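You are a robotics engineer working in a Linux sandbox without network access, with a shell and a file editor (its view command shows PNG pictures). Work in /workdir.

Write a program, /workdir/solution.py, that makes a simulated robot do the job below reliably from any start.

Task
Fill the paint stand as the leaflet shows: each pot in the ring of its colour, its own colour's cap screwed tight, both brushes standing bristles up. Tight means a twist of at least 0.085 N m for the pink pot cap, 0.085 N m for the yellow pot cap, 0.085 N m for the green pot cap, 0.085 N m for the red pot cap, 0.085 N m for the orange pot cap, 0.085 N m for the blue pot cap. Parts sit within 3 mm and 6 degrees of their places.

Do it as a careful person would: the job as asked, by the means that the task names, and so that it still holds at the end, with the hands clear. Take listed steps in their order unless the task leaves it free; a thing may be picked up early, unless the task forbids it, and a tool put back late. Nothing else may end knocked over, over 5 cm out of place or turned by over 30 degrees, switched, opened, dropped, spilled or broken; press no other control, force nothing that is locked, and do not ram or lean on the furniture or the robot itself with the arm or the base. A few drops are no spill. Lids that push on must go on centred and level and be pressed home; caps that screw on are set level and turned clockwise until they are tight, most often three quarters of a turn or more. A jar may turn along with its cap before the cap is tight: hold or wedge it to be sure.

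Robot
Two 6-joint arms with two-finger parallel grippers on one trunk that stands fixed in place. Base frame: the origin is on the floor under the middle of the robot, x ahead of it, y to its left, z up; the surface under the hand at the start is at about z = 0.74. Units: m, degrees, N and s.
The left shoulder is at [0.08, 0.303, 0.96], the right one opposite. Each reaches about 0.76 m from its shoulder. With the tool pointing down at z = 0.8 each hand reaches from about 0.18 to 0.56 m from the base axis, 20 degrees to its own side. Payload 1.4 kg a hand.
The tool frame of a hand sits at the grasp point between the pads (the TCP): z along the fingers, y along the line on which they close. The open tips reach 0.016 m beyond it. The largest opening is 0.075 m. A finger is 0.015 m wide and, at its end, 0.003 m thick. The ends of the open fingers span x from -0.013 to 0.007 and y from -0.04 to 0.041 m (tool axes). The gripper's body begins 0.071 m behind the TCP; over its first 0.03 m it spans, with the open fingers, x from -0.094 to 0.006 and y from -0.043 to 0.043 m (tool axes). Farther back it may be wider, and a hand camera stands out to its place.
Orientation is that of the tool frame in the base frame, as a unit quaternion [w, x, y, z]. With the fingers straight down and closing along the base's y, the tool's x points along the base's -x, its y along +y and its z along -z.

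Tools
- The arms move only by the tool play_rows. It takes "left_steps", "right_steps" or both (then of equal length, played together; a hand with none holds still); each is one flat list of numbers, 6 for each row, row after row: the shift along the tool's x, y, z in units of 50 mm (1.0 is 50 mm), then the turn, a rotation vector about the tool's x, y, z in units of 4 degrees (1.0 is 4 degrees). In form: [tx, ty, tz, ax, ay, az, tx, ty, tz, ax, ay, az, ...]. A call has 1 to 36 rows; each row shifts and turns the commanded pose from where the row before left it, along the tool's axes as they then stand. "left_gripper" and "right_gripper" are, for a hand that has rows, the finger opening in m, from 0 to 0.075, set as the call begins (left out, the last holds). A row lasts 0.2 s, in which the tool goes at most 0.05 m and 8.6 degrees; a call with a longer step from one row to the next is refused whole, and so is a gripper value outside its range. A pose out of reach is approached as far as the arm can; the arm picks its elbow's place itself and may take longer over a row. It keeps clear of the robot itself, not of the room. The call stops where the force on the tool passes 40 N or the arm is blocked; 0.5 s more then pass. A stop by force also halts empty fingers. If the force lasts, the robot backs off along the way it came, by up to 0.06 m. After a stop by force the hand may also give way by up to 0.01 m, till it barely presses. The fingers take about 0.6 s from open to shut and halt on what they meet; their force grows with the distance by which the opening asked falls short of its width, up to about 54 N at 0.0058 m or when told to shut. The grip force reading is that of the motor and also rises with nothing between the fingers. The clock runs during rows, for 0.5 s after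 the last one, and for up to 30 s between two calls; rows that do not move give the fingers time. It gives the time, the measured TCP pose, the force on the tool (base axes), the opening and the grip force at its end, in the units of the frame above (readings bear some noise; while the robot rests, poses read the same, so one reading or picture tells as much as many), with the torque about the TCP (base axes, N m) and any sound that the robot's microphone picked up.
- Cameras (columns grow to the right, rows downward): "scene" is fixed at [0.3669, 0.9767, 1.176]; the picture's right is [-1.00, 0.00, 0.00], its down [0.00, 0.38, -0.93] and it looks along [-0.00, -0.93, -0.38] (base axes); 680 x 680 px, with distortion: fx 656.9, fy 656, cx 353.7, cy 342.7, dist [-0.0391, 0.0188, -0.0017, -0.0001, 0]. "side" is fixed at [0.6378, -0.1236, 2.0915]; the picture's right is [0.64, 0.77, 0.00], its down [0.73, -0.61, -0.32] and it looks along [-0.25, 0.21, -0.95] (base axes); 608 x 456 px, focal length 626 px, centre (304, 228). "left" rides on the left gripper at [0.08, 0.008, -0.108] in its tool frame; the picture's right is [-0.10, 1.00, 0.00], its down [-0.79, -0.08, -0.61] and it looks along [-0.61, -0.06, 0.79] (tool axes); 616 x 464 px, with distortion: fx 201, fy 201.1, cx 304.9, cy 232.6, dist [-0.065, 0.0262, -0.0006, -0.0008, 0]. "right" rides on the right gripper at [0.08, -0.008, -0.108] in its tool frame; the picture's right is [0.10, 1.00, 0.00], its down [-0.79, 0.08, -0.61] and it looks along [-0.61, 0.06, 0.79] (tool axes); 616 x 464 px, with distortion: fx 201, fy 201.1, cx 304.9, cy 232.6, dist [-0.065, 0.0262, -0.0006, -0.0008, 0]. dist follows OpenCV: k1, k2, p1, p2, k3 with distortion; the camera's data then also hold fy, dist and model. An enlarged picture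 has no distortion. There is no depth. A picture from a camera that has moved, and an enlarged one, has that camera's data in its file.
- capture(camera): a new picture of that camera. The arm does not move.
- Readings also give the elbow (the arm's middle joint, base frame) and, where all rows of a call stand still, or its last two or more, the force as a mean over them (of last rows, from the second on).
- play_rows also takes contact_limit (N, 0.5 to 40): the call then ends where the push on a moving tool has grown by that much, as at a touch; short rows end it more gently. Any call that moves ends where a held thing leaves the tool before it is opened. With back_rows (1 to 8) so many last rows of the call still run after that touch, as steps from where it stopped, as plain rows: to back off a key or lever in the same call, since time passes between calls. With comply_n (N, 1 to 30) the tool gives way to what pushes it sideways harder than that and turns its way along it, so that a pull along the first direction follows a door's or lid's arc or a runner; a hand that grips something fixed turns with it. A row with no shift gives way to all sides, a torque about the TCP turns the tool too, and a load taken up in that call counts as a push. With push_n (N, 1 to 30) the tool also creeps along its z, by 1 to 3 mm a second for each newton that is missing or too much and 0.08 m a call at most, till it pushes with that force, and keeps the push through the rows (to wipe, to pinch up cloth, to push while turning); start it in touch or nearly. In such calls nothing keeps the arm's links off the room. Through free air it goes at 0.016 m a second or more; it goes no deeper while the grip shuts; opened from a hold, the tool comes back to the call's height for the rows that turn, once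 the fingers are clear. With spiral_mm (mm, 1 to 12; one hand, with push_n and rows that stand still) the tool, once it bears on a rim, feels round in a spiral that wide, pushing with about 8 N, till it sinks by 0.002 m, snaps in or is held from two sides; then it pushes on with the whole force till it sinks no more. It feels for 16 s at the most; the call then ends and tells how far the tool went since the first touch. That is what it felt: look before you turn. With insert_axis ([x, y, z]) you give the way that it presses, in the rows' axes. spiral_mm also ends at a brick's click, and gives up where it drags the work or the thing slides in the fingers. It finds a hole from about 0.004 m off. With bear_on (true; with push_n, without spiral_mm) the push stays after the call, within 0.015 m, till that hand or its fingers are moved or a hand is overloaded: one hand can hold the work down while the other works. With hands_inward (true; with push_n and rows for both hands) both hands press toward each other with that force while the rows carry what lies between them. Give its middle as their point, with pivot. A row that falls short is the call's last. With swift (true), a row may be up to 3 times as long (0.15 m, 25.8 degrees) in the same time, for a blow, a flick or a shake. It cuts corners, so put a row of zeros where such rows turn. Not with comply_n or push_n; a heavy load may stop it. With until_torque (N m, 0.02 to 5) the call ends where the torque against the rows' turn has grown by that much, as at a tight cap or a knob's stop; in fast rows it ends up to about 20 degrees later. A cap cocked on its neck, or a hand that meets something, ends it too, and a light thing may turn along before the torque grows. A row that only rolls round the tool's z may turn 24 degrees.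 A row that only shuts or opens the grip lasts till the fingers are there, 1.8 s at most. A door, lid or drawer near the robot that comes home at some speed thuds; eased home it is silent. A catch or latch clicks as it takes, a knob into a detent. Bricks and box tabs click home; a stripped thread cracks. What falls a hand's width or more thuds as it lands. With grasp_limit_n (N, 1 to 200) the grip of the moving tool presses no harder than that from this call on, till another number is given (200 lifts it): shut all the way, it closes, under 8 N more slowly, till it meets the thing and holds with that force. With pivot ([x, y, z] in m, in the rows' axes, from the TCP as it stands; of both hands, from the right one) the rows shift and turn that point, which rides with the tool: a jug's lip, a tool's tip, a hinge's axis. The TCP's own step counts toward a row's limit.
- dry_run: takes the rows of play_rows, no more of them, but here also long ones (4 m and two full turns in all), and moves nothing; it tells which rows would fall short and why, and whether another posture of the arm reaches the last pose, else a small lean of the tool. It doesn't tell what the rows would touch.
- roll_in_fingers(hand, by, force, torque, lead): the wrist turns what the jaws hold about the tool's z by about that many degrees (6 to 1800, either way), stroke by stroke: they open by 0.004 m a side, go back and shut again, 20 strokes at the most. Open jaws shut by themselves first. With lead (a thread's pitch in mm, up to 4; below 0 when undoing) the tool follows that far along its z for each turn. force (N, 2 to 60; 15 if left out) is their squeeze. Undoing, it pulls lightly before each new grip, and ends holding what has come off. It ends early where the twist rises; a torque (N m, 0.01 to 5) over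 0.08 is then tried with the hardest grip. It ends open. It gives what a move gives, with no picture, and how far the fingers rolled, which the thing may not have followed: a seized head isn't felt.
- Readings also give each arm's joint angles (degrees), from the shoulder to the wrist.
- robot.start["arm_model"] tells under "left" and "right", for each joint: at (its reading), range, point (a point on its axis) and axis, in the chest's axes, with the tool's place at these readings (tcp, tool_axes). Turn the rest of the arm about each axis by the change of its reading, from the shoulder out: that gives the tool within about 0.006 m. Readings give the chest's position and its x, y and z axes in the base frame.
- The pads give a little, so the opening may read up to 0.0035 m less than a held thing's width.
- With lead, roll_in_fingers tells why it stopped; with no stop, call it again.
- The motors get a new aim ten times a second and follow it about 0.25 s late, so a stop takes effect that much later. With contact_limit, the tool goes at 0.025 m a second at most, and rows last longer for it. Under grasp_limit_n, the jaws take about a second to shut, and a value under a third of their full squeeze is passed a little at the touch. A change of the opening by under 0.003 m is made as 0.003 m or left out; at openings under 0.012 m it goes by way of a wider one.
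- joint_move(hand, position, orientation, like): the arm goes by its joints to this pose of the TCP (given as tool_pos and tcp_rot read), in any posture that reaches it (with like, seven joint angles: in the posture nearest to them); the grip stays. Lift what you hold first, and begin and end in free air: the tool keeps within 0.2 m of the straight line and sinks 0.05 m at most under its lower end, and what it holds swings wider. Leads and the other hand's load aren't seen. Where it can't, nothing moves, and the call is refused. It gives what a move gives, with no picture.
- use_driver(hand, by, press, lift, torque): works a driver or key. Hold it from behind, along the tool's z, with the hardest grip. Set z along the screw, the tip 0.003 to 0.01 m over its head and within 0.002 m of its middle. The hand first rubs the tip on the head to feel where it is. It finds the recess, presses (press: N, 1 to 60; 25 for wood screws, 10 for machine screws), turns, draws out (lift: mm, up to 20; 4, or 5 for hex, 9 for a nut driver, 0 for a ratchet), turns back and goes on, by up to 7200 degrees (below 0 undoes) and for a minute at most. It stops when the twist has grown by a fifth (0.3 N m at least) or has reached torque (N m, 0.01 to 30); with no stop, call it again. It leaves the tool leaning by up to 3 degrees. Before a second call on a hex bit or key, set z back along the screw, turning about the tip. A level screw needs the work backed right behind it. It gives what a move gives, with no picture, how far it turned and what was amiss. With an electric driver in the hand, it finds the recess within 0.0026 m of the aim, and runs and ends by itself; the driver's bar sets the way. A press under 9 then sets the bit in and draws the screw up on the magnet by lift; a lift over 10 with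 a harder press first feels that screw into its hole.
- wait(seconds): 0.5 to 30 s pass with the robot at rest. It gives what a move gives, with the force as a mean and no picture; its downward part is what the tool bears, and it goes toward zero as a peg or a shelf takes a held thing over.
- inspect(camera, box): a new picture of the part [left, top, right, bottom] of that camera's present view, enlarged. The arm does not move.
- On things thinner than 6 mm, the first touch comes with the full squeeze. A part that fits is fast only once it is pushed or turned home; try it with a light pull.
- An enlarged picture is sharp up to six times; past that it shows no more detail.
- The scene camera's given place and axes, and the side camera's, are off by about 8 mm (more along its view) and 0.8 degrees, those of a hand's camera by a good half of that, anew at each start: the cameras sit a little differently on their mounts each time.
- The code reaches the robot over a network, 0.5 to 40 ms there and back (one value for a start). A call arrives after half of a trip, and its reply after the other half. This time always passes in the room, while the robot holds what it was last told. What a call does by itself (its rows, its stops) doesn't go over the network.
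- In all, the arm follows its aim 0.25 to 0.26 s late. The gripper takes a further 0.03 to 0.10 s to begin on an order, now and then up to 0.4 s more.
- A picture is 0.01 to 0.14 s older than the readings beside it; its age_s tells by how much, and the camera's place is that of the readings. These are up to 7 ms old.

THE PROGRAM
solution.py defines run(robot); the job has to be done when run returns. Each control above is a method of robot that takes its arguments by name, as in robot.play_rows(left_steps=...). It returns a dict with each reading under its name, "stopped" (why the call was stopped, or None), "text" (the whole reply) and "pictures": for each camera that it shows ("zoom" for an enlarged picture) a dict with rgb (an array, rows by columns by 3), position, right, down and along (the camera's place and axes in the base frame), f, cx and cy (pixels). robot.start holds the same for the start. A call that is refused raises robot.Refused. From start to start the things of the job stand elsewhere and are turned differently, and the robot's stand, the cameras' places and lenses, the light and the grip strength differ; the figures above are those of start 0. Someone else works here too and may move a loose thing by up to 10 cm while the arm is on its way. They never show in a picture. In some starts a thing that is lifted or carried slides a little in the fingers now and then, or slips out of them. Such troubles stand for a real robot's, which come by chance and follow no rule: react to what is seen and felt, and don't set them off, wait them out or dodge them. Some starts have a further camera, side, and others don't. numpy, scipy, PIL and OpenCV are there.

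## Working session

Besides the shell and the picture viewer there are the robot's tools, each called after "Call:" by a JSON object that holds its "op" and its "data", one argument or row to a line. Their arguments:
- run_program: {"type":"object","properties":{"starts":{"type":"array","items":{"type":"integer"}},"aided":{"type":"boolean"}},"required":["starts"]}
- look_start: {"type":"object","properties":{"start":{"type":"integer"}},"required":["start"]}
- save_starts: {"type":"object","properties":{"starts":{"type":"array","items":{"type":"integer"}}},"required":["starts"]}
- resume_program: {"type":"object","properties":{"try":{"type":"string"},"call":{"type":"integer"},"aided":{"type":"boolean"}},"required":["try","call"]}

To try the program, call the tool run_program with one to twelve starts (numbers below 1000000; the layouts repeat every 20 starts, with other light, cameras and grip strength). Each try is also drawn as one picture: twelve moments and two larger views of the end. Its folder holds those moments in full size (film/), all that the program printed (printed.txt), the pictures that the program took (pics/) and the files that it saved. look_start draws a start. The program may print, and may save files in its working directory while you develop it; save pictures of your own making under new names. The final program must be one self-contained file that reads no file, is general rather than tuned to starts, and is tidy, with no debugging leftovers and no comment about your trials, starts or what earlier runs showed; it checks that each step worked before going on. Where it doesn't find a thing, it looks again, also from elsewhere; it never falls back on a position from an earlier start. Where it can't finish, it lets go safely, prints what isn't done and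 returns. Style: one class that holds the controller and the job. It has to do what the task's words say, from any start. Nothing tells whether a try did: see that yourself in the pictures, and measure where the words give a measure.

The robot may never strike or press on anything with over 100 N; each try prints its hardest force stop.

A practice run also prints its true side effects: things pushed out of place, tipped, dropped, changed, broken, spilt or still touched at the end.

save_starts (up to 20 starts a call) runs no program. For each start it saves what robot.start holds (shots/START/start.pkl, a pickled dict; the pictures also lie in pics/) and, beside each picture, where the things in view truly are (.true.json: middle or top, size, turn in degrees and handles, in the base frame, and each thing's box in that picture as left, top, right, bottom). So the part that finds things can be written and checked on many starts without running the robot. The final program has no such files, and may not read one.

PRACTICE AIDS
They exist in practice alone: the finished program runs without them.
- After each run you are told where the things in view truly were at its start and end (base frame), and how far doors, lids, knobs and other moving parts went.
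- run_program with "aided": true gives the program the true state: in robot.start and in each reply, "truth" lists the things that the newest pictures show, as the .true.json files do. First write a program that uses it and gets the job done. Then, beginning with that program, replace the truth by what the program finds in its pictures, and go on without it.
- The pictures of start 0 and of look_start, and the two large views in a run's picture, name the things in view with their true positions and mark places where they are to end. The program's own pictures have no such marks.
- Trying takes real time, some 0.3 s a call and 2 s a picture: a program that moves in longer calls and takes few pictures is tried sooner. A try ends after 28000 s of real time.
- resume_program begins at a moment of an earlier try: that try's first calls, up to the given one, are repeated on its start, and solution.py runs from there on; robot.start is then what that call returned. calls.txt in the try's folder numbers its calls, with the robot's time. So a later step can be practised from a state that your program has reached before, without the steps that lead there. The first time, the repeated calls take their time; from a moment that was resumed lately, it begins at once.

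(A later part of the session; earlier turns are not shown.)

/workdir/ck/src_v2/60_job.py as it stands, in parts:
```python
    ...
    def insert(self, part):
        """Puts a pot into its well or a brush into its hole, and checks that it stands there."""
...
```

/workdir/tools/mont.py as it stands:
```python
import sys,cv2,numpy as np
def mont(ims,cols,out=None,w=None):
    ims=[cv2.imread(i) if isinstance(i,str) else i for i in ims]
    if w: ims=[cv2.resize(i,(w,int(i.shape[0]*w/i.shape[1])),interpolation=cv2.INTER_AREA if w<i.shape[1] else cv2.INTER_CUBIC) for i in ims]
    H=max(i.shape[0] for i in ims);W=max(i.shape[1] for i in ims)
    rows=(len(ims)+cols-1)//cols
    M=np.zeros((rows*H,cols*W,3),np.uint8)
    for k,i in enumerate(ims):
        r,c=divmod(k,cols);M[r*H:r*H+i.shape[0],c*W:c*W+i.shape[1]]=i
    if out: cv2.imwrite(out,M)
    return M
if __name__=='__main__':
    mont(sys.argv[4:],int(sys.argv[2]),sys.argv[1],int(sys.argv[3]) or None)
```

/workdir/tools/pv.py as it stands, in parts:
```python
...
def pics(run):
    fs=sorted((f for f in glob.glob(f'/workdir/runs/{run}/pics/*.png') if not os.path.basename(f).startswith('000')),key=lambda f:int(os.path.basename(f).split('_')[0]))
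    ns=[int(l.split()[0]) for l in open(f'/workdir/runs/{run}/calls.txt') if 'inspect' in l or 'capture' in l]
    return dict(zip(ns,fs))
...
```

```bash
cd /workdir && cmp solution.py ck/solution_v4.py && ls runs/058_start516 runs/058_start516/film && cat runs/058_start516/printed.txt && grep -n -i 'stop\|force' runs/058_start516/calls.txt | head; sed -n 1,5p runs/058_start516/calls.txt; cat tools/pv.py
```

```text
runs/058_start516:
calls.txt
film
film.png
pics
printed.txt
solution.py

runs/058_start516/film:
00_0s.png
01_42s.png
02_98s.png
03_144s.png
04_230s.png
05_317s.png
06_489s.png
07_676s.png
08_843s.png
09_991s.png
10_1221s.png
11_1380s.png
Setback: the pink pot is not seen well
Setback: the green cap is not screwed down
The paint stand is filled.
1 3.8 s play_rows
2 4.5 s joint_move
3 8.2 s play_rows
4 9.0 s joint_move
5 10.1 s play_rows
import sys,glob,cv2,os
sys.path.insert(0,'/workdir/tools')
from mont import mont
# pv.py RUN cols width n n n... (or a-b): the program's own pictures by call number
def pics(run):
    fs=sorted((f for f in glob.glob(f'/workdir/runs/{run}/pics/*.png') if not os.path.basename(f).startswith('000')),key=lambda f:int(os.path.basename(f).split('_')[0]))
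    ns=[int(l.split()[0]) for l in open(f'/workdir/runs/{run}/calls.txt') if 'inspect' in l or 'capture' in l]
    return dict(zip(ns,fs))
if __name__=='__main__':
    P=pics(sys.argv[1]);ims=[];ns=[]
    for a in sys.argv[4:]:
        ns+=[n for n in P if int(a.split('-')[0])<=n<=int(a.split('-')[-1])]
    for n in ns:
        im=cv2.imread(P[n]); cv2.putText(im,str(n),(5,40),0,1.3,(255,255,255),3);ims.append(im)
    mont(ims,int(sys.argv[2]),'/workdir/v/a.png',int(sys.argv[3]) or None)
```

View /workdir/runs/058_start516/film.png

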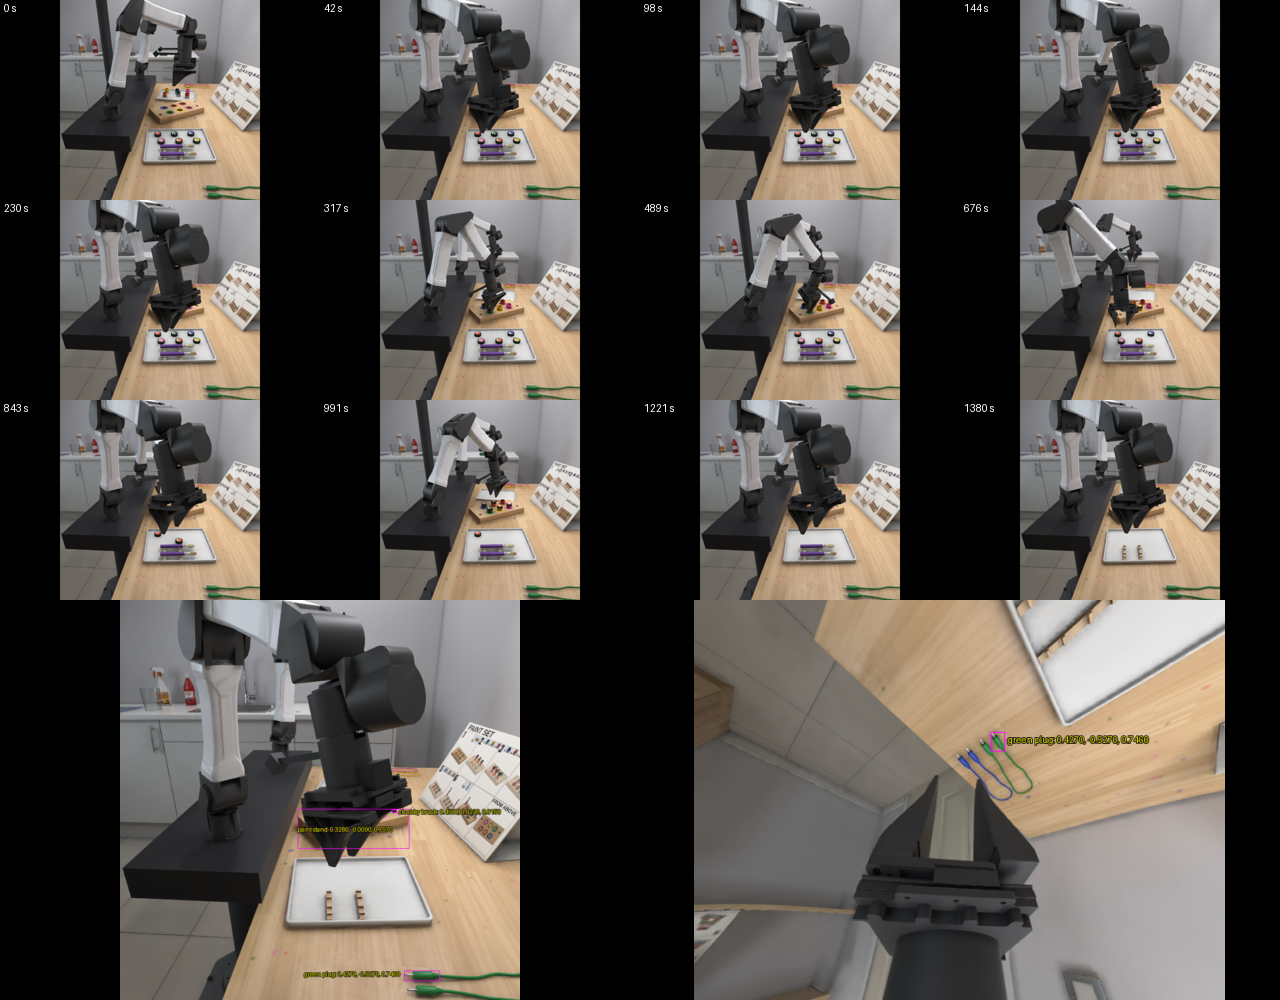

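```bash
cd /workdir && awk '$2>280 && $2<560' runs/058_start516/calls.txt | awk '{printf "%s:%s:%s ", $1, $2, substr($4,1,4)} END {print ""}' | fold -w 200; cat > tools/ends.py <<'EOF'
import sys,glob,cv2
sys.path.insert(0,'/workdir/tools')
from pv import pics
from mont import mont
# ends.py PREFIX k: the k-th last own picture of each try
ims=[]
for run in sorted(glob.glob(f'/workdir/runs/{sys.argv[1]}_*')):
    name=run.split('/')[-1];P=pics(name);n=sorted(P)[-int(sys.argv[2])]
    im=cv2.imread(P[n]);cv2.putText(im,name[-3:],(5,40),0,1.3,(255,255,255),3);ims.append(im)
mont(ims,4,'/workdir/v/a.png',340)
EOF
python3 tools/ends.py 058 2
```

```text
228:280.1:insp 229:285.4:play 230:286.1:join 231:289.2:play 232:289.9:join 233:291.2:play 234:291.2:insp 235:292.8:insp 236:294.9:play 237:294.9:insp 238:296.5:play 239:298.9:play 240:300.8:play 241:3
00.8:insp 242:306.6:play 243:307.4:join 244:307.4:insp 245:307.6:insp 246:307.6:insp 247:309.3:play 248:309.3:insp 249:311.6:play 250:311.6:insp 251:311.7:insp 252:314.4:play 253:314.4:insp 254:315.7:
play 255:317.0:play 256:318.9:play 257:323.6:play 258:324.3:join 259:329.5:play 260:330.2:join 261:331.3:play 262:331.3:insp 263:331.5:insp 264:334.5:play 265:334.5:insp 266:339.8:play 267:339.8:insp 
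268:341.7:play 269:341.7:insp 270:343.2:play 271:345.1:play 272:346.8:play 273:347.6:play 274:348.9:play 275:349.7:play 276:350.4:play 277:352.3:play 278:353.1:play 279:353.8:play 280:355.1:play 281:3
55.9:play 282:356.6:play 283:358.5:play 284:359.2:play 285:360.0:play 286:361.3:play 287:362.1:play 288:362.8:play 289:364.7:play 290:371.9:play 291:372.7:play 292:374.8:wait 293:376.1:play 294:381.4:
play 295:383.3:play 296:390.5:play 297:392.8:play 298:394.6:play 299:399.7:play 300:401.6:play 301:408.8:play 302:411.1:play 303:413.3:play 304:416.2:play 305:417.9:play 306:417.9:insp 307:418.1:insp 
308:424.2:play 309:424.9:join 310:429.5:play 311:430.2:join 312:431.3:play 313:431.3:insp 314:431.5:insp 315:433.9:play 316:433.9:insp 317:438.2:play 318:438.2:insp 319:440.0:play 320:440.1:insp 321:4
41.5:play 322:443.4:play 323:448.8:play 324:451.1:play 325:452.4:play 326:456.6:play 327:458.5:play 328:463.8:play 329:466.2:play 330:467.5:play 331:471.6:play 332:473.6:play 333:478.9:play 334:481.2:
play 335:482.5:play 336:486.7:play 337:488.6:play 338:493.9:play 339:496.3:play 340:497.6:play 341:501.7:play 342:503.7:play 343:509.0:play 344:511.3:play 345:512.6:play 346:516.8:play 347:518.7:play 
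348:524.0:play 349:526.4:play 350:527.7:play 351:530.0:play 352:531.7:play 353:531.8:insp 354:531.9:insp 355:535.6:play 356:536.3:join 357:537.4:play 358:537.4:insp 359:537.8:insp 360:539.9:play 361:5
39.9:insp 362:541.5:play 363:543.9:play 364:545.8:play 365:545.8:insp 366:549.1:play 367:549.8:join 368:549.8:insp 369:550.0:insp 370:550.1:insp 371:551.7:play 372:551.8:insp 373:554.0:play 374:554.0:
insp 375:554.2:insp 376:556.8:play 377:556.9:insp 378:558.1:play 379:559.4:play 
```

View /workdir/v/a.png

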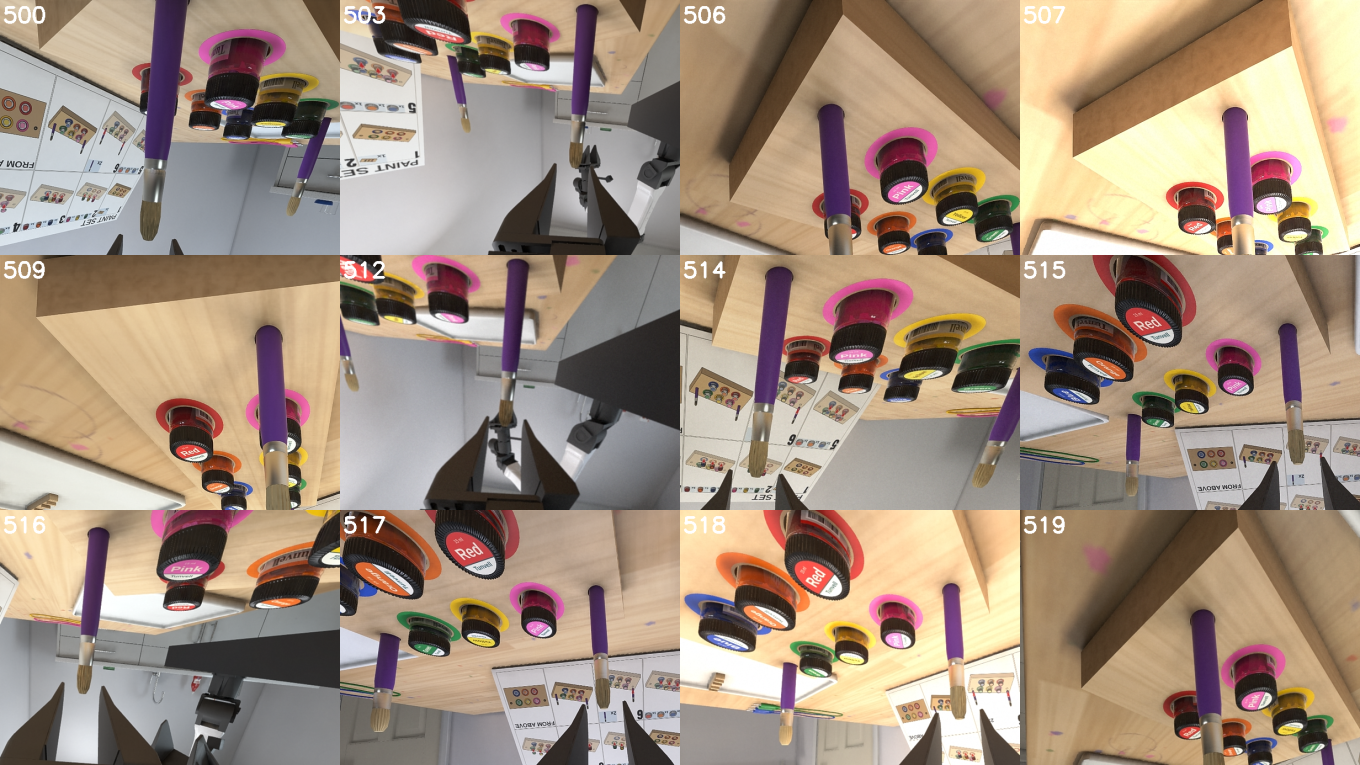

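```bash
cd /workdir && cat > solution.py <<'EOF'
def run(robot):
    print({k: v for k, v in robot.start.items() if k in ("text", "stopped")})
    print([k for k in robot.start])
EOF
python3 tools/pv.py 058_start516 5 300 262-269 306-307 313-320
```

```text
(no output)
```

Call:
{"op": "resume_program", "data": {
  "try": "058_start516",
  "call": 272
}}

```text
start 516: the program ran to its end; ended at 347 s after 0 calls; force stops 0; side effects: pot cap green is still touched; picture: runs/059_start516/film.png
truly, at the start (base frame, m): paint stand middle [0.328, -0.01, 0.757], turned -149.0 degrees; pink paint pot middle [0.415, 0.306, 0.763], turned -47.0 degrees; yellow paint pot middle [0.256, 0.325, 0.763], turned -147.0 degrees; green paint pot middle [0.344, 0.256, 0.763], turned -55.0 degrees; red paint pot middle [0.405, 0.217, 0.763], turned -22.0 degrees; orange paint pot middle [0.246, 0.236, 0.763], turned -122.0 degrees; blue paint pot middle [0.336, 0.316, 0.763], turned -97.0 degrees; chubby brush middle [0.327, -0.351, 0.762], turned -86.0 degrees; chubby brush middle [0.331, -0.396, 0.762], turned -86.0 degrees; pink pot cap middle [0.26, -0.306, 0.751], turned -126.0 degrees; yellow pot cap middle [0.411, -0.295, 0.751], turned -46.0 degrees; green pot cap middle [0.316, -0.248, 0.751], turned -106.0 degrees; red pot cap middle [0.24, -0.254, 0.751], turned -146.0 degrees; orange pot cap middle [0.336, -0.301, 0.751], turned -86.0 degrees; blue pot cap middle [0.391, -0.242, 0.751], turned -66.0 degrees; pot tray middle [0.33, 0.271, 0.747], turned -97.0 degrees
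truly, at the end (base frame, m): paint stand middle [0.328, -0.01, 0.757], turned -149.0 degrees; pink paint pot middle [0.399, -0.005, 0.779], turned -90.0 degrees; yellow paint pot middle [0.344, -0.039, 0.779], turned 73.0 degrees; green paint pot middle [0.29, -0.073, 0.779], turned -93.0 degrees; red paint pot middle [0.364, 0.053, 0.779], turned -37.0 degrees; orange paint pot middle [0.311, 0.02, 0.779], turned -91.0 degrees; blue paint pot middle [0.256, -0.013, 0.779], turned -170.0 degrees; chubby brush middle [0.327, -0.35, 0.762], turned -86.0 degrees; chubby brush middle [0.331, -0.396, 0.762], turned -86.0 degrees; pink pot cap middle [0.26, -0.306, 0.751], turned -126.0 degrees; yellow pot cap middle [0.411, -0.295, 0.751], turned -46.0 degrees; green pot cap middle [0.29, -0.073, 0.797], turned -36.0 degrees; red pot cap middle [0.24, -0.254, 0.751], turned -146.0 degrees; orange pot cap middle [0.336, -0.301, 0.751], turned -86.0 degrees; blue pot cap middle [0.391, -0.242, 0.751], turned -66.0 degrees; green plug middle [0.427, -0.527, 0.746], turned -90.0 degrees
{'stopped': None, 'text': "time: 346.8\nleft_tool_pos: [0.2826, -0.0757, 0.8086]\nleft_tcp_rot: [0.127, 0.162, 0.978, -0.039]\nleft_contact_force: [-4.9, 6.4, 17.0]\nleft_torque: [0.26, 0.1, 0.02]\nleft_width: 0.0314\nleft_finger_force: 50.1\nleft_joint angles: [58.8, 39.7, 0.0, 90.1, 37.2, 98.1, 39.1]\nleft_elbow: [0.158, 0.1391, 1.1632]\nleft hand out of reach, approached as far as the arm can: row 6 (row 6: the arm would meet the robot's body; short by 0.008 m and 0.0 degrees)\nright_tool_pos: [0.2952, -0.5324, 0.9654]\nright_tcp_rot: [0.15, 0.357, 0.921, -0.051]\nright_contact_force: [-0.1, 0.0, -1.3]\nright_torque: [-0.05, 0.0, -0.03]\nright_width: 0.0462\nright_finger_force: 0.1\nright_joint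 angles: [-45.1, 5.6, 0.0, 101.6, 54.6, 88.4, -2.4]\nright_elbow: [0.092, -0.3321, 1.2231]\nleft joints allow a turn about the tool's z of: [160.0, 0.0]\nchest position: [-0.0002, -0.0001, 0.96]\nchest axes: [[1.0, 0.0, 0.0002], [0.0, 1.0, -0.0001], [-0.0002, 0.0001, 1.0]]"}
['stopped', 'text', 'time', 'left_tool_pos', 'left_tcp_rot', 'left_contact_force', 'left_torque', 'left_width', 'left_finger_force', 'left_joint angles', 'left_elbow', 'left hand out of reach, approached as far as the arm can', 'right_tool_pos', 'right_tcp_rot', 'right_contact_force', 'right_torque', 'right_width', 'right_finger_force', 'right_joint angles', 'right_elbow', "left joints allow a turn about the tool's z of", 'chest position', 'chest axes', 'pictures', 'arm_model']
```

View /workdir/v/a.png

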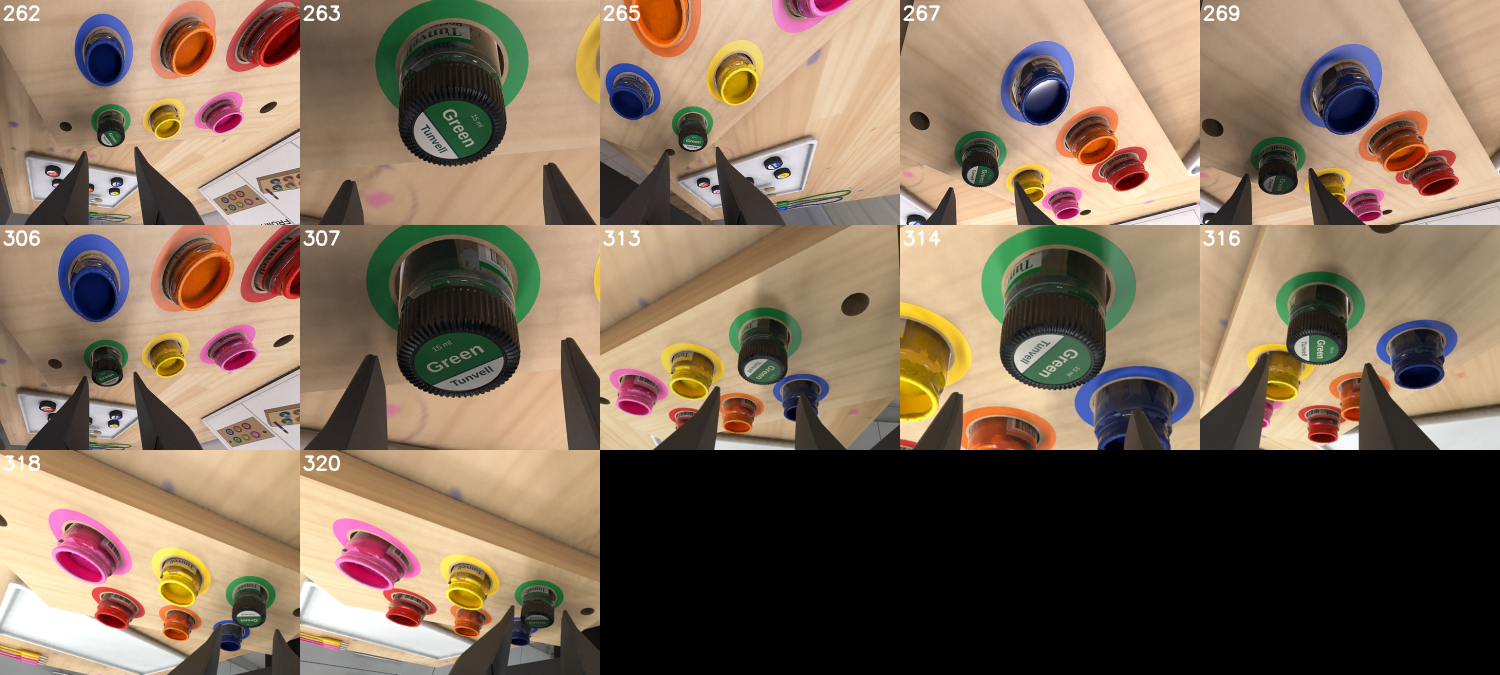

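```bash
cd /workdir && cp ck/solution_v4.py solution.py; grep -n 'BEAM\|^PRESS\|^WEDGE\|^APPROACHES\|^STIFF\|^TIGHT\|^LEAST\|^MOST\|^ROLL' src/*.py | head -30; grep -n -A14 'def hand_balls' src/*.py; grep -n -B1 -A8 '^HAND_BALLS\|^BODY' src/*.py | head -40
python3 - <<'EOF'
import glob
# runs of very short consecutive play_rows calls = rows that fell short
for run in sorted(glob.glob('/workdir/runs/05[458]_*')):
    L=[l.split() for l in open(run+'/calls.txt')]
    t=[float(l[1]) for l in L];k=[l[3] for l in L]
    short=[int(L[i][0]) for i in range(1,len(L)) if k[i]=='play_rows' and t[i]-t[i-1]<0.95]
    waits=[int(l[0]) for l in L if l[3]=='wait']
    print(run[-12:],'short',short,'waits',waits)
EOF
```

```text
src/10_geometry.py:26:LEAST_ELBOW = 38 * DEG
src/10_geometry.py:27:BEAM_X, BEAM_Z = 0.175, 0.86
src/10_geometry.py:28:STIFFNESS = np.array([80.0, 80.0, 80.0, 10.0, 10.0, 10.0])
src/10_geometry.py:65:PRESS_FORCE, WEDGE_FORCE = 26, 10
src/10_geometry.py:66:TIGHT, ROLL_FRICTION, LEAST_TURN, MOST_TURN = 0.085, 0.03, 450 * DEG, 900 * DEG
src/10_geometry.py:69:APPROACHES = np.array([[0, 15], [30, 25], [-30, 8], [-30, 25], [30, 8], [55, 15], [-55, 15]]) * DEG
src/40_control.py:101:        gaps.append(norm(np.maximum(centres[:, ::2] - [BEAM_X, BEAM_Z], 0)) - radii)
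src/40_control.py:376:            if q is not None and q[2] > LEAST_ELBOW and across > 0.5 and eye[0] > BEAM_X:
src/50_plan.py:139:        if q is None or q[2] < LEAST_ELBOW or (p + R @ self.mount[hand][0])[0] < BEAM_X + 0.01:
src/60_job.py:329:                margins += [0.2 - side * R[1, 2], (balls[-1][:, 0].min() - BEAM_X) * 10]
src/10_geometry.py:250:def hand_balls(p, R, opening):
src/10_geometry.py-251-    """Balls that cover both fingers and then the rest of the hand."""
src/10_geometry.py-252-    finger = FINGER_BALLS + [0, opening / 2, 0, 0]
src/10_geometry.py-253-    balls = np.vstack([finger, finger * [1, -1, 1, 1], BODY_BALLS])
src/10_geometry.py-254-    return np.c_[p + balls[:, :3] @ R.T, balls[:, 3]]
src/10_geometry.py-255-
src/10_geometry.py-256-
src/10_geometry.py-257-def arm_balls(hand, q):
src/10_geometry.py-258-    """Balls that cover an open hand and its arm from the elbow on."""
src/10_geometry.py-259-    p, R, points, _ = forward(hand, q)
src/10_geometry.py-260-    centres = np.vstack([np.linspace(points[2], points[3], 6), points[4]])
src/10_geometry.py-261-    return np.vstack([hand_balls(p, R, 0.075), np.c_[centres, np.full(7, 0.05)]])
src/10_geometry.py-262-
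src/10_geometry.py-263-
src/10_geometry.py-264-def gap_between(balls, others):
src/10_geometry.py-38-                         [-50, 9, -45, 13], [-90, 9, -50, 13]]) * MM
src/10_geometry.py:39:BODY_BALLS = np.array([[85, 0, -115, 19], [50, 0, -115, 12], [15, 0, -115, 12], [-15, 0, -85, 25],
src/10_geometry.py-40-                       [-80, 0, -85, 28], [-44, 0, -130, 35]]) * MM
src/10_geometry.py-41-
src/10_geometry.py-42-# The stand, in its own frame: the origin is the middle of its top.
src/10_geometry.py-43-TRAY_Z, TRAY_RIM_Z, STAND_Z = 0.745, 0.76, 0.774
src/10_geometry.py-44-STAND_HALF = np.array([0.145, 0.075])
src/10_geometry.py-45-STAND_DOUBT, STAND_CREEP = np.array([0.05, 0.05, 0.3]), np.array([0.1 * MM, 0.1 * MM, 0.03 * DEG])
src/10_geometry.py-46-WELLS = {"green": (0.064, 0.034), "yellow": (0.0, 0.034), "pink": (-0.064, 0.034),
src/10_geometry.py-47-         "blue": (0.064, -0.034), "orange": (0.0, -0.034), "red": (-0.064, -0.034)}
054_start306 short [] waits []
054_start307 short [] waits []
054_start312 short [] waits []
054_start314 short [] waits []
054_start315 short [] waits []
054_start318 short [] waits []
054_start319 short [] waits []
055_start400 short [] waits []
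055_start401 short [] waits []
055_start402 short [] waits []
055_start403 short [] waits []
055_start404 short [] waits []
055_start405 short [] waits []
055_start408 short [] waits []
055_start409 short [] waits []
055_start410 short [] waits []
055_start411 short [] waits []
055_start413 short [] waits []
055_start416 short [] waits []
058_start500 short [] waits []
058_start503 short [] waits []
058_start506 short [] waits []
058_start507 short [] waits []
058_start509 short [] waits []
058_start512 short [] waits []
058_start514 short [] waits []
058_start515 short [] waits []
058_start516 short [273, 275, 276, 278, 279, 281, 282, 284, 285, 287, 288, 291] waits [292]
058_start517 short [] waits []
058_start518 short [] waits []
058_start519 short [] waits []
```

```bash
cd /workdir && cat tools/dev.py; cat tools/res.sh; sed -n 1,140p src/10_geometry.py
```

```text
# ---- dev harness
import pickle, os, time, sys
np.set_printoptions(precision=4, suppress=True, linewidth=170)
class Spy:
    def __init__(s, robot):
        s.r = robot; s.start = robot.start; s.Refused = robot.Refused; s.n = 0; s.truth = {}; s.log = []
        s.note(robot.start)
    def note(s, r):
        for t in r.get('truth') or []:
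            n = t['name']
            if 'brush' in n: n = 'brush%d' % sum(1 for u in r['truth'][:r['truth'].index(t)] if 'brush' in u['name'])
            s.truth[n] = t
    def __getattr__(s, k):
        def f(**a):
            r = getattr(s.r, k)(**a)
            if k != 'dry_run': s.n += 1
            s.note(r); s.log.append((s.n, k, a, {x: y for x, y in r.items() if x != 'pictures'}))
            if r.get('stopped'): print('STOP', s.n, k, r['stopped'])
            if k == 'play_rows':
                extra = [l for l in r['text'].split('\n') if l.split(':')[0] not in r or 'sound' in l or 'heard' in l]
                if extra: print('NOTE', s.n, extra)
            return r
        return f
def keep(job, name):
    os.makedirs('/workdir/ck', exist_ok=True)
    d = {k: v for k, v in job.__dict__.items() if k not in ('robot',) and not callable(v)}
    pickle.dump((d, job.robot.n, job.robot.truth), open(f'ck_{name}.pkl', 'wb')); print('CHECKPOINT', name, job.robot.n)
def restore(robot, path, cls=None):
    job = object.__new__(cls or PaintStandJob); d, n, truth = pickle.load(open(path, 'rb'))
    job.__dict__.update(d); job.emptied = [e for e in getattr(job, "emptied", []) if len(e) == 3]; job.setbacks = 0; [setattr(p, "tried", getattr(p, "tried", [])) for p in job.parts]; job.robot = Spy(robot); job.robot.n = n; job.robot.truth = {**truth, **job.robot.truth}; return job
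def record(job):
    look = job.look; os.makedirs('views', exist_ok=True)
    def f(hand, *a, **k):
        v = look(hand, *a, **k); d = dict(v.__dict__); d['rgb'] = d['rgb'].astype('u1')
        fr = sys._getframe(1)
        pickle.dump(dict(view=d, hand=hand, pose=job.pose(hand), stand=job.stand(), width=job.now[hand + '_width'], by=fr.f_code.co_name, args=(lambda L: (L['part'].kind, L['part'].colour, L['foot'], L['axis'], np.array(L['slack']) * MM, L['lean'], 0. if L['part'].spot is None else -L['part'].spot[2]))(fr.f_locals) if fr.f_code.co_name == 'measure' else None, tag=getattr(job, 'tag', None), truth=dict(job.robot.truth)), open('views/%04d.pkl' % job.robot.n, 'wb'))
        v.n = job.robot.n
        return v
    job.look = f
def show(job, hand, *names):
    r = job.now; p, R = job.pose(hand)
    print(job.robot.n, 'p', p, 'F', r.get(hand + '_mean force', r[hand + '_contact_force']), 'T', r[hand + '_torque'], 'w', r[hand + '_width'], r[hand + '_finger_force'], *[(job.robot.truth[n]['centre'], job.robot.truth[n]['yaw'], job.robot.truth[n]['tilt']) for n in names])
def quiet():
    import builtins
    f = open('log.txt', 'w', buffering=1); real = builtins.print
    def p(*a, **k): real(*a, file=f, **{x: y for x, y in k.items() if x != 'file'})
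    builtins.print = p
    return real
def tname(part): return part.colour + (' paint pot' if part.kind == 'pot' else ' pot cap')
def true_part(j, part):
    T = j.robot.truth
    if part.kind == 'brush':
        b = T['brush%d' % (part is j.parts[13])]; ax = facing((b['yaw'] + 90) * DEG); return np.array(b['centre']) - ax * .068, ax
    return np.array(T[tname(part)]['centre']) - UP * LENGTH[part.kind] / 2, UP
def _dbg(j, hand, cap):
    T = j.robot.truth
    if not T: return ''
    c, p = T[cap.colour + ' pot cap'], T[cap.colour + ' paint pot']
    return 'rel %d pot %d' % ((c['yaw'] - p['yaw'] + 180) % 360 - 180, p['yaw']), c['centre'], c['tilt'], p['tilt']
PaintStandJob.dbg = _dbg
def tell(j, part):
    T = j.robot.truth
    if not T: return
    st = T['paint stand']; f, ax = true_part(j, part); t = T[tname(part)] if part.kind != 'brush' else None
    print('TRUE', part.name, np.round(((f - st['centre']) @ rot_z(st['yaw'] * DEG) - [0, 0, .017] - part.home) / MM, 1) if t else [(b['centre'], b['tilt']) for b in (T['brush0'], T.get('brush1', T['brush0']))], t and t['tilt'], 'seen', None if part.spot is None else np.round((part.spot - part.home) / MM, 1))
def _setback(j, e):
    j.troubles = getattr(j, 'troubles', []) + [(j.robot.n, str(e))]
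    if len(j.troubles) > getattr(j, 'patience', 6): raise KeyboardInterrupt
PaintStandJob.on_setback = _setback
def rest_of_job(j, say, upto=14):
    try:
        for k, part in enumerate(j.parts[:upto]):
            if part.done: continue
            keep(j, str(k)); j.tag = part.name; print('=====', part.name)
            if not j.complete(part): break
            tell(j, part)
        for h in HANDS: j.park(h)
    except KeyboardInterrupt: pass
    say('DONE', sum(p.done for p in j.parts), [(n, t.replace('the ', '')) for n, t in getattr(j, 'troubles', [])])
def _rel(j, cap, heading):
    T = j.robot.truth
    if not T: return ''
    c, p = T[cap.colour + ' pot cap'], T[cap.colour + ' paint pot']
    return 'true', np.round((np.array(c['centre']) - p['centre'] - [0, 0, .024]) @ rot_z(heading) / MM, 1), c['tilt']
PaintStandJob.rel = _rel
def _held_dbg(j, b):
    f, ax = j.held_pose(b.hand); h, t = j.held_grasp(b); off = PAD - b.held_foot - h * b.held_axis
    T = j.robot.truth; br = [v for k, v in T.items() if k.startswith('brush')]
    tr = min(br, key=lambda v: norm(np.array(v['centre']) - f - .068 * ax)) if br else None
    print('HELD', np.round((f - j.on_stand(b.home, 0)) / MM, 1), 'lean', round(np.arccos(min(1, ax[2])) / DEG, 1), 'grasp', round(h / MM, 1), round(t / DEG, 1), 'bite', round(norm(off[::2]) * np.sign(off[2]) / MM, 1), 'true', tr and (round((tr['centre'][2] - .068 - .774) / MM), tr['tilt']))
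PaintStandJob.held_dbg = _held_dbg
PaintStandJob.wrong = lambda j: j.wrongs.pop(0) if getattr(j, 'wrongs', None) else np.zeros(3)
#!/bin/sh
# res.sh RUN K [UPTO] [PATIENCE]: build a resume from checkpoint K and tell its call number
cd /workdir; (cat exp/r.py; echo "CK='/workdir/runs/$1/ck_$2.pkl'; UPTO=${3:-14}; PATIENCE=${4:-3}") > /tmp/r.py; tools/build.sh /tmp/r.py; grep "CHECKPOINT $2 " runs/$1/log.txt
"""Fills the paint stand in the leaflet's order: six pots, six caps, two brushes."""
from itertools import product
from types import SimpleNamespace

import cv2
import numpy as np
from scipy.linalg import block_diag
from scipy.ndimage import gaussian_filter1d
from scipy.optimize import differential_evolution, least_squares, linear_sum_assignment, minimize
from scipy.spatial.transform import Rotation

DEG = np.pi / 180
MM = 0.001
UP = np.array([0.0, 0.0, 1.0])
NO_FORCE = np.zeros(3)
HANDS = ("left", "right")
Setback = RuntimeError  # raised where a step did not work and has to be tried again

# The arms. Joints: base, shoulder, elbow, wrist pitch, wrist yaw, roll.
BASE = {"left": np.array([0.06, 0.3, 0.96]), "right": np.array([0.06, -0.3, 0.96])}
SHOULDER, UPPER_ARM, FOREARM, WRIST = 0.02, 0.264, np.array([0.245, 0.0, 0.06]), 0.074
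WRIST_TO_TCP = np.array([-0.044, 0.0, -0.1663])
TOOL_DOWN = np.diag([-1.0, 1.0, -1.0])
JOINT_RANGE = np.array([[-148, 148], [-88, 118], [14, 175], [-88, 88], [-88, 88], [-118, 118]]) * DEG
JOINT_LAG = np.array([0.25, 0.55, 0.35, 0.25, 0.38, 0.28]) * DEG
LEAST_ELBOW = 38 * DEG
BEAM_X, BEAM_Z = 0.175, 0.86
STIFFNESS = np.array([80.0, 80.0, 80.0, 10.0, 10.0, 10.0])
ARM_DOUBT = np.r_[np.array([0.5, 1.5, 1.5, 1.5, 1.5, 1.5, 0, 0.1, 0.3, 0.3, 0.3, 0]) * DEG,
                  [4 * MM] * 3, DEG, DEG, 2 * DEG]
BACKLASH = np.r_[[0.07 * DEG] * 6, [0] * 6, [0.3 * MM] * 3, [0] * 3]

# The hands, in the tool's frame. Balls (x, y, z, radius) cover them; a finger's y counts from its pad.
TIP_CORNER = np.array([5.0, 1.5, 16.0]) * MM
PAD = np.array([-1.0, 0.0, 11.0]) * MM
FINGER_BALLS = np.array([[2, 2, 13, 3], [-4, 2, 13, 3], [1, 3, 3, 5], [-9, 3, 2, 5], [0, 5, -10, 7],
                         [-15, 5, -10, 7], [-2, 7, -25, 9], [-28, 7, -25, 9], [-5, 12, -48, 14],
                         [-50, 9, -45, 13], [-90, 9, -50, 13]]) * MM
BODY_BALLS = np.array([[85, 0, -115, 19], [50, 0, -115, 12], [15, 0, -115, 12], [-15, 0, -85, 25],
                       [-80, 0, -85, 28], [-44, 0, -130, 35]]) * MM

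# The stand, in its own frame: the origin is the middle of its top.
TRAY_Z, TRAY_RIM_Z, STAND_Z = 0.745, 0.76, 0.774
STAND_HALF = np.array([0.145, 0.075])
STAND_DOUBT, STAND_CREEP = np.array([0.05, 0.05, 0.3]), np.array([0.1 * MM, 0.1 * MM, 0.03 * DEG])
WELLS = {"green": (0.064, 0.034), "yellow": (0.0, 0.034), "pink": (-0.064, 0.034),
         "blue": (0.064, -0.034), "orange": (0.0, -0.034), "red": (-0.064, -0.034)}
BRUSH_HOLES = ((0.122, 0.034), (-0.122, 0.034))
FREE_CORNERS = ((0.118, -0.042), (-0.118, -0.042))
RING_OUTER, RING_INNER, HOLE_RADIUS = 24.55 * MM, 18.1 * MM, 7.65 * MM
RING_HUE = {"pink": 47, "yellow": -87, "green": -162, "red": 10, "orange": -37, "blue": 114}

# The parts are round. Heights on them count from the middle of their foot.
LENGTH = {"pot": 0.036, "cap": 0.012, "brush": 0.136}
RADIUS = {"pot": 0.016, "cap": 0.016, "brush": 0.007}
OPENING = {"pot": 0.048, "cap": 0.046, "brush": 0.032}
SEAT = {"pot": -0.013, "cap": 0.014, "brush": -0.027}
RIM, THREAD_START, PITCH = 0.023, 0.017, 0.0025
BUTT_GRIP, HANDLE_GRIP, HANDLE_END, FERRULE_GRIP = 0.02, 0.045, 0.09, 0.098
BRUSH_BITE, BRUSH_REST_Z = 0.004, 0.762

# How the hands work. An approach is the turn and tilt that a hand prefers; each setback brings on the next.
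# A lookout is a distance from the arm's base, a turn inward and a tilt.
GRIP_FORCE = {"pot": 30, "cap": 30, "brush": 50}
PRESS_FORCE, WEDGE_FORCE = 26, 10
TIGHT, ROLL_FRICTION, LEAST_TURN, MOST_TURN = 0.085, 0.03, 450 * DEG, 900 * DEG
HOVER = 0.05 * UP
HOOK_TILT, HOOK_OFFSET = 5 * DEG, 3 * MM
APPROACHES = np.array([[0, 15], [30, 25], [-30, 8], [-30, 25], [30, 8], [55, 15], [-55, 15]]) * DEG
LOOKOUTS = ((0.25, 0, -8), (0.42, 0, 10), (0.42, 30, 10), (0.26, 35, -8), (0.49, 5, 25), (0.49, 35, 25),
            (0.38, -30, 10), (0.34, 65, 5))

# Each paint's range of hues and least saturation, and the lines on each part that pictures are matched with:
# (radius, height, which half) for circles, (radius, from height, to height) for sides, in millimetres.
PAINTS = {"green": (-175, -115, 0.3), "yellow": (-105, -73, 0.62), "orange": (-73, -22, 0.58), "red": (-22, 15, 0.42),
          "pink": (15, 43, 0.4), "purple": (38, 75, 0.3), "blue": (85, 140, 0.27)}
WOOD = np.array([0.18, -0.29])
CIRCLES = {"pot": ((14.35, 35.5, "far"), (16.1, 19.05, "near"), (15.7, 4.55, "near")),
           "cap": ((11.3, 12.0, "whole"), (14.95, 11.5, "far"), (15.6, 0.3, "near")),
           "brush": ((5.4, 0.0, "near"), (6.2, 89.6, "band"))}
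SIDES = {"pot": (14.35, 34, 35), "cap": (15.68, 1, 9), "brush": (6.8, 4, 72)}
ROUGHLY, WIDELY = (10, 10, 6), (20, 20, 20)
REACHES = np.array([10, 6, 3, 1.5, 0.8]) * MM

# A fallen pot or cap is matched as a cylinder of this radius and half length. Its surface has three zones, with
# borders that count along its profile from the edge of its foot, and with shares of paint, black, white and other.
CYLINDERS = {"pot": (0.0143, 0.017), "cap": (0.0157, 0.006)}
BORDERS = {"pot": (0.003, 0.0175), "cap": (-0.0017, 0.0164)}
SHARES = {"pot": ((0.7, 0.07, 0.15, 0.08), (0.35, 0.15, 0.42, 0.08), (0.87, 0.03, 0.06, 0.04)),
          "cap": ((0.7, 0.12, 0.08, 0.1), (0.02, 0.85, 0.07, 0.06), (0.45, 0.08, 0.42, 0.05))}
LEANS = ((0, 63 * DEG), (80 * DEG, 100 * DEG), (170 * DEG, np.pi))
LEVEL = np.cos(12 * DEG)


# ---------------------------------------------------------------- geometry

def rot_x(a):
    c, s = np.cos(a), np.sin(a)
    return np.array([[1, 0, 0], [0, c, -s], [0, s, c]])


def rot_y(a):
    c, s = np.cos(a), np.sin(a)
    return np.array([[c, 0, s], [0, 1, 0], [-s, 0, c]])


def rot_z(a):
    c, s = np.cos(a), np.sin(a)
    return np.array([[c, -s, 0], [s, c, 0], [0, 0, 1]])


def rot(vector):
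    return cv2.Rodrigues(np.asarray(vector, float))[0]


def rotvec(matrix):
    return Rotation.from_matrix(matrix).as_rotvec()


def norm(v):
    return np.linalg.norm(v, axis=-1)


def unit(v):
    return v / (norm(v)[..., None] + 1e-12)


def wrap(angle):
    return (angle + np.pi) % (2 * np.pi) - np.pi


def align(a, b):
    """The smallest rotation that takes the direction a to the direction b."""
    axis = np.cross(a, b)
    return rot(unit(axis) * np.arctan2(norm(axis), a @ b))


def tool(heading, tilt):
    """Fingers closing level, facing along heading, tilted forward from straight down."""
    return rot_z(heading) @ rot_y(-tilt) @ TOOL_DOWN
```

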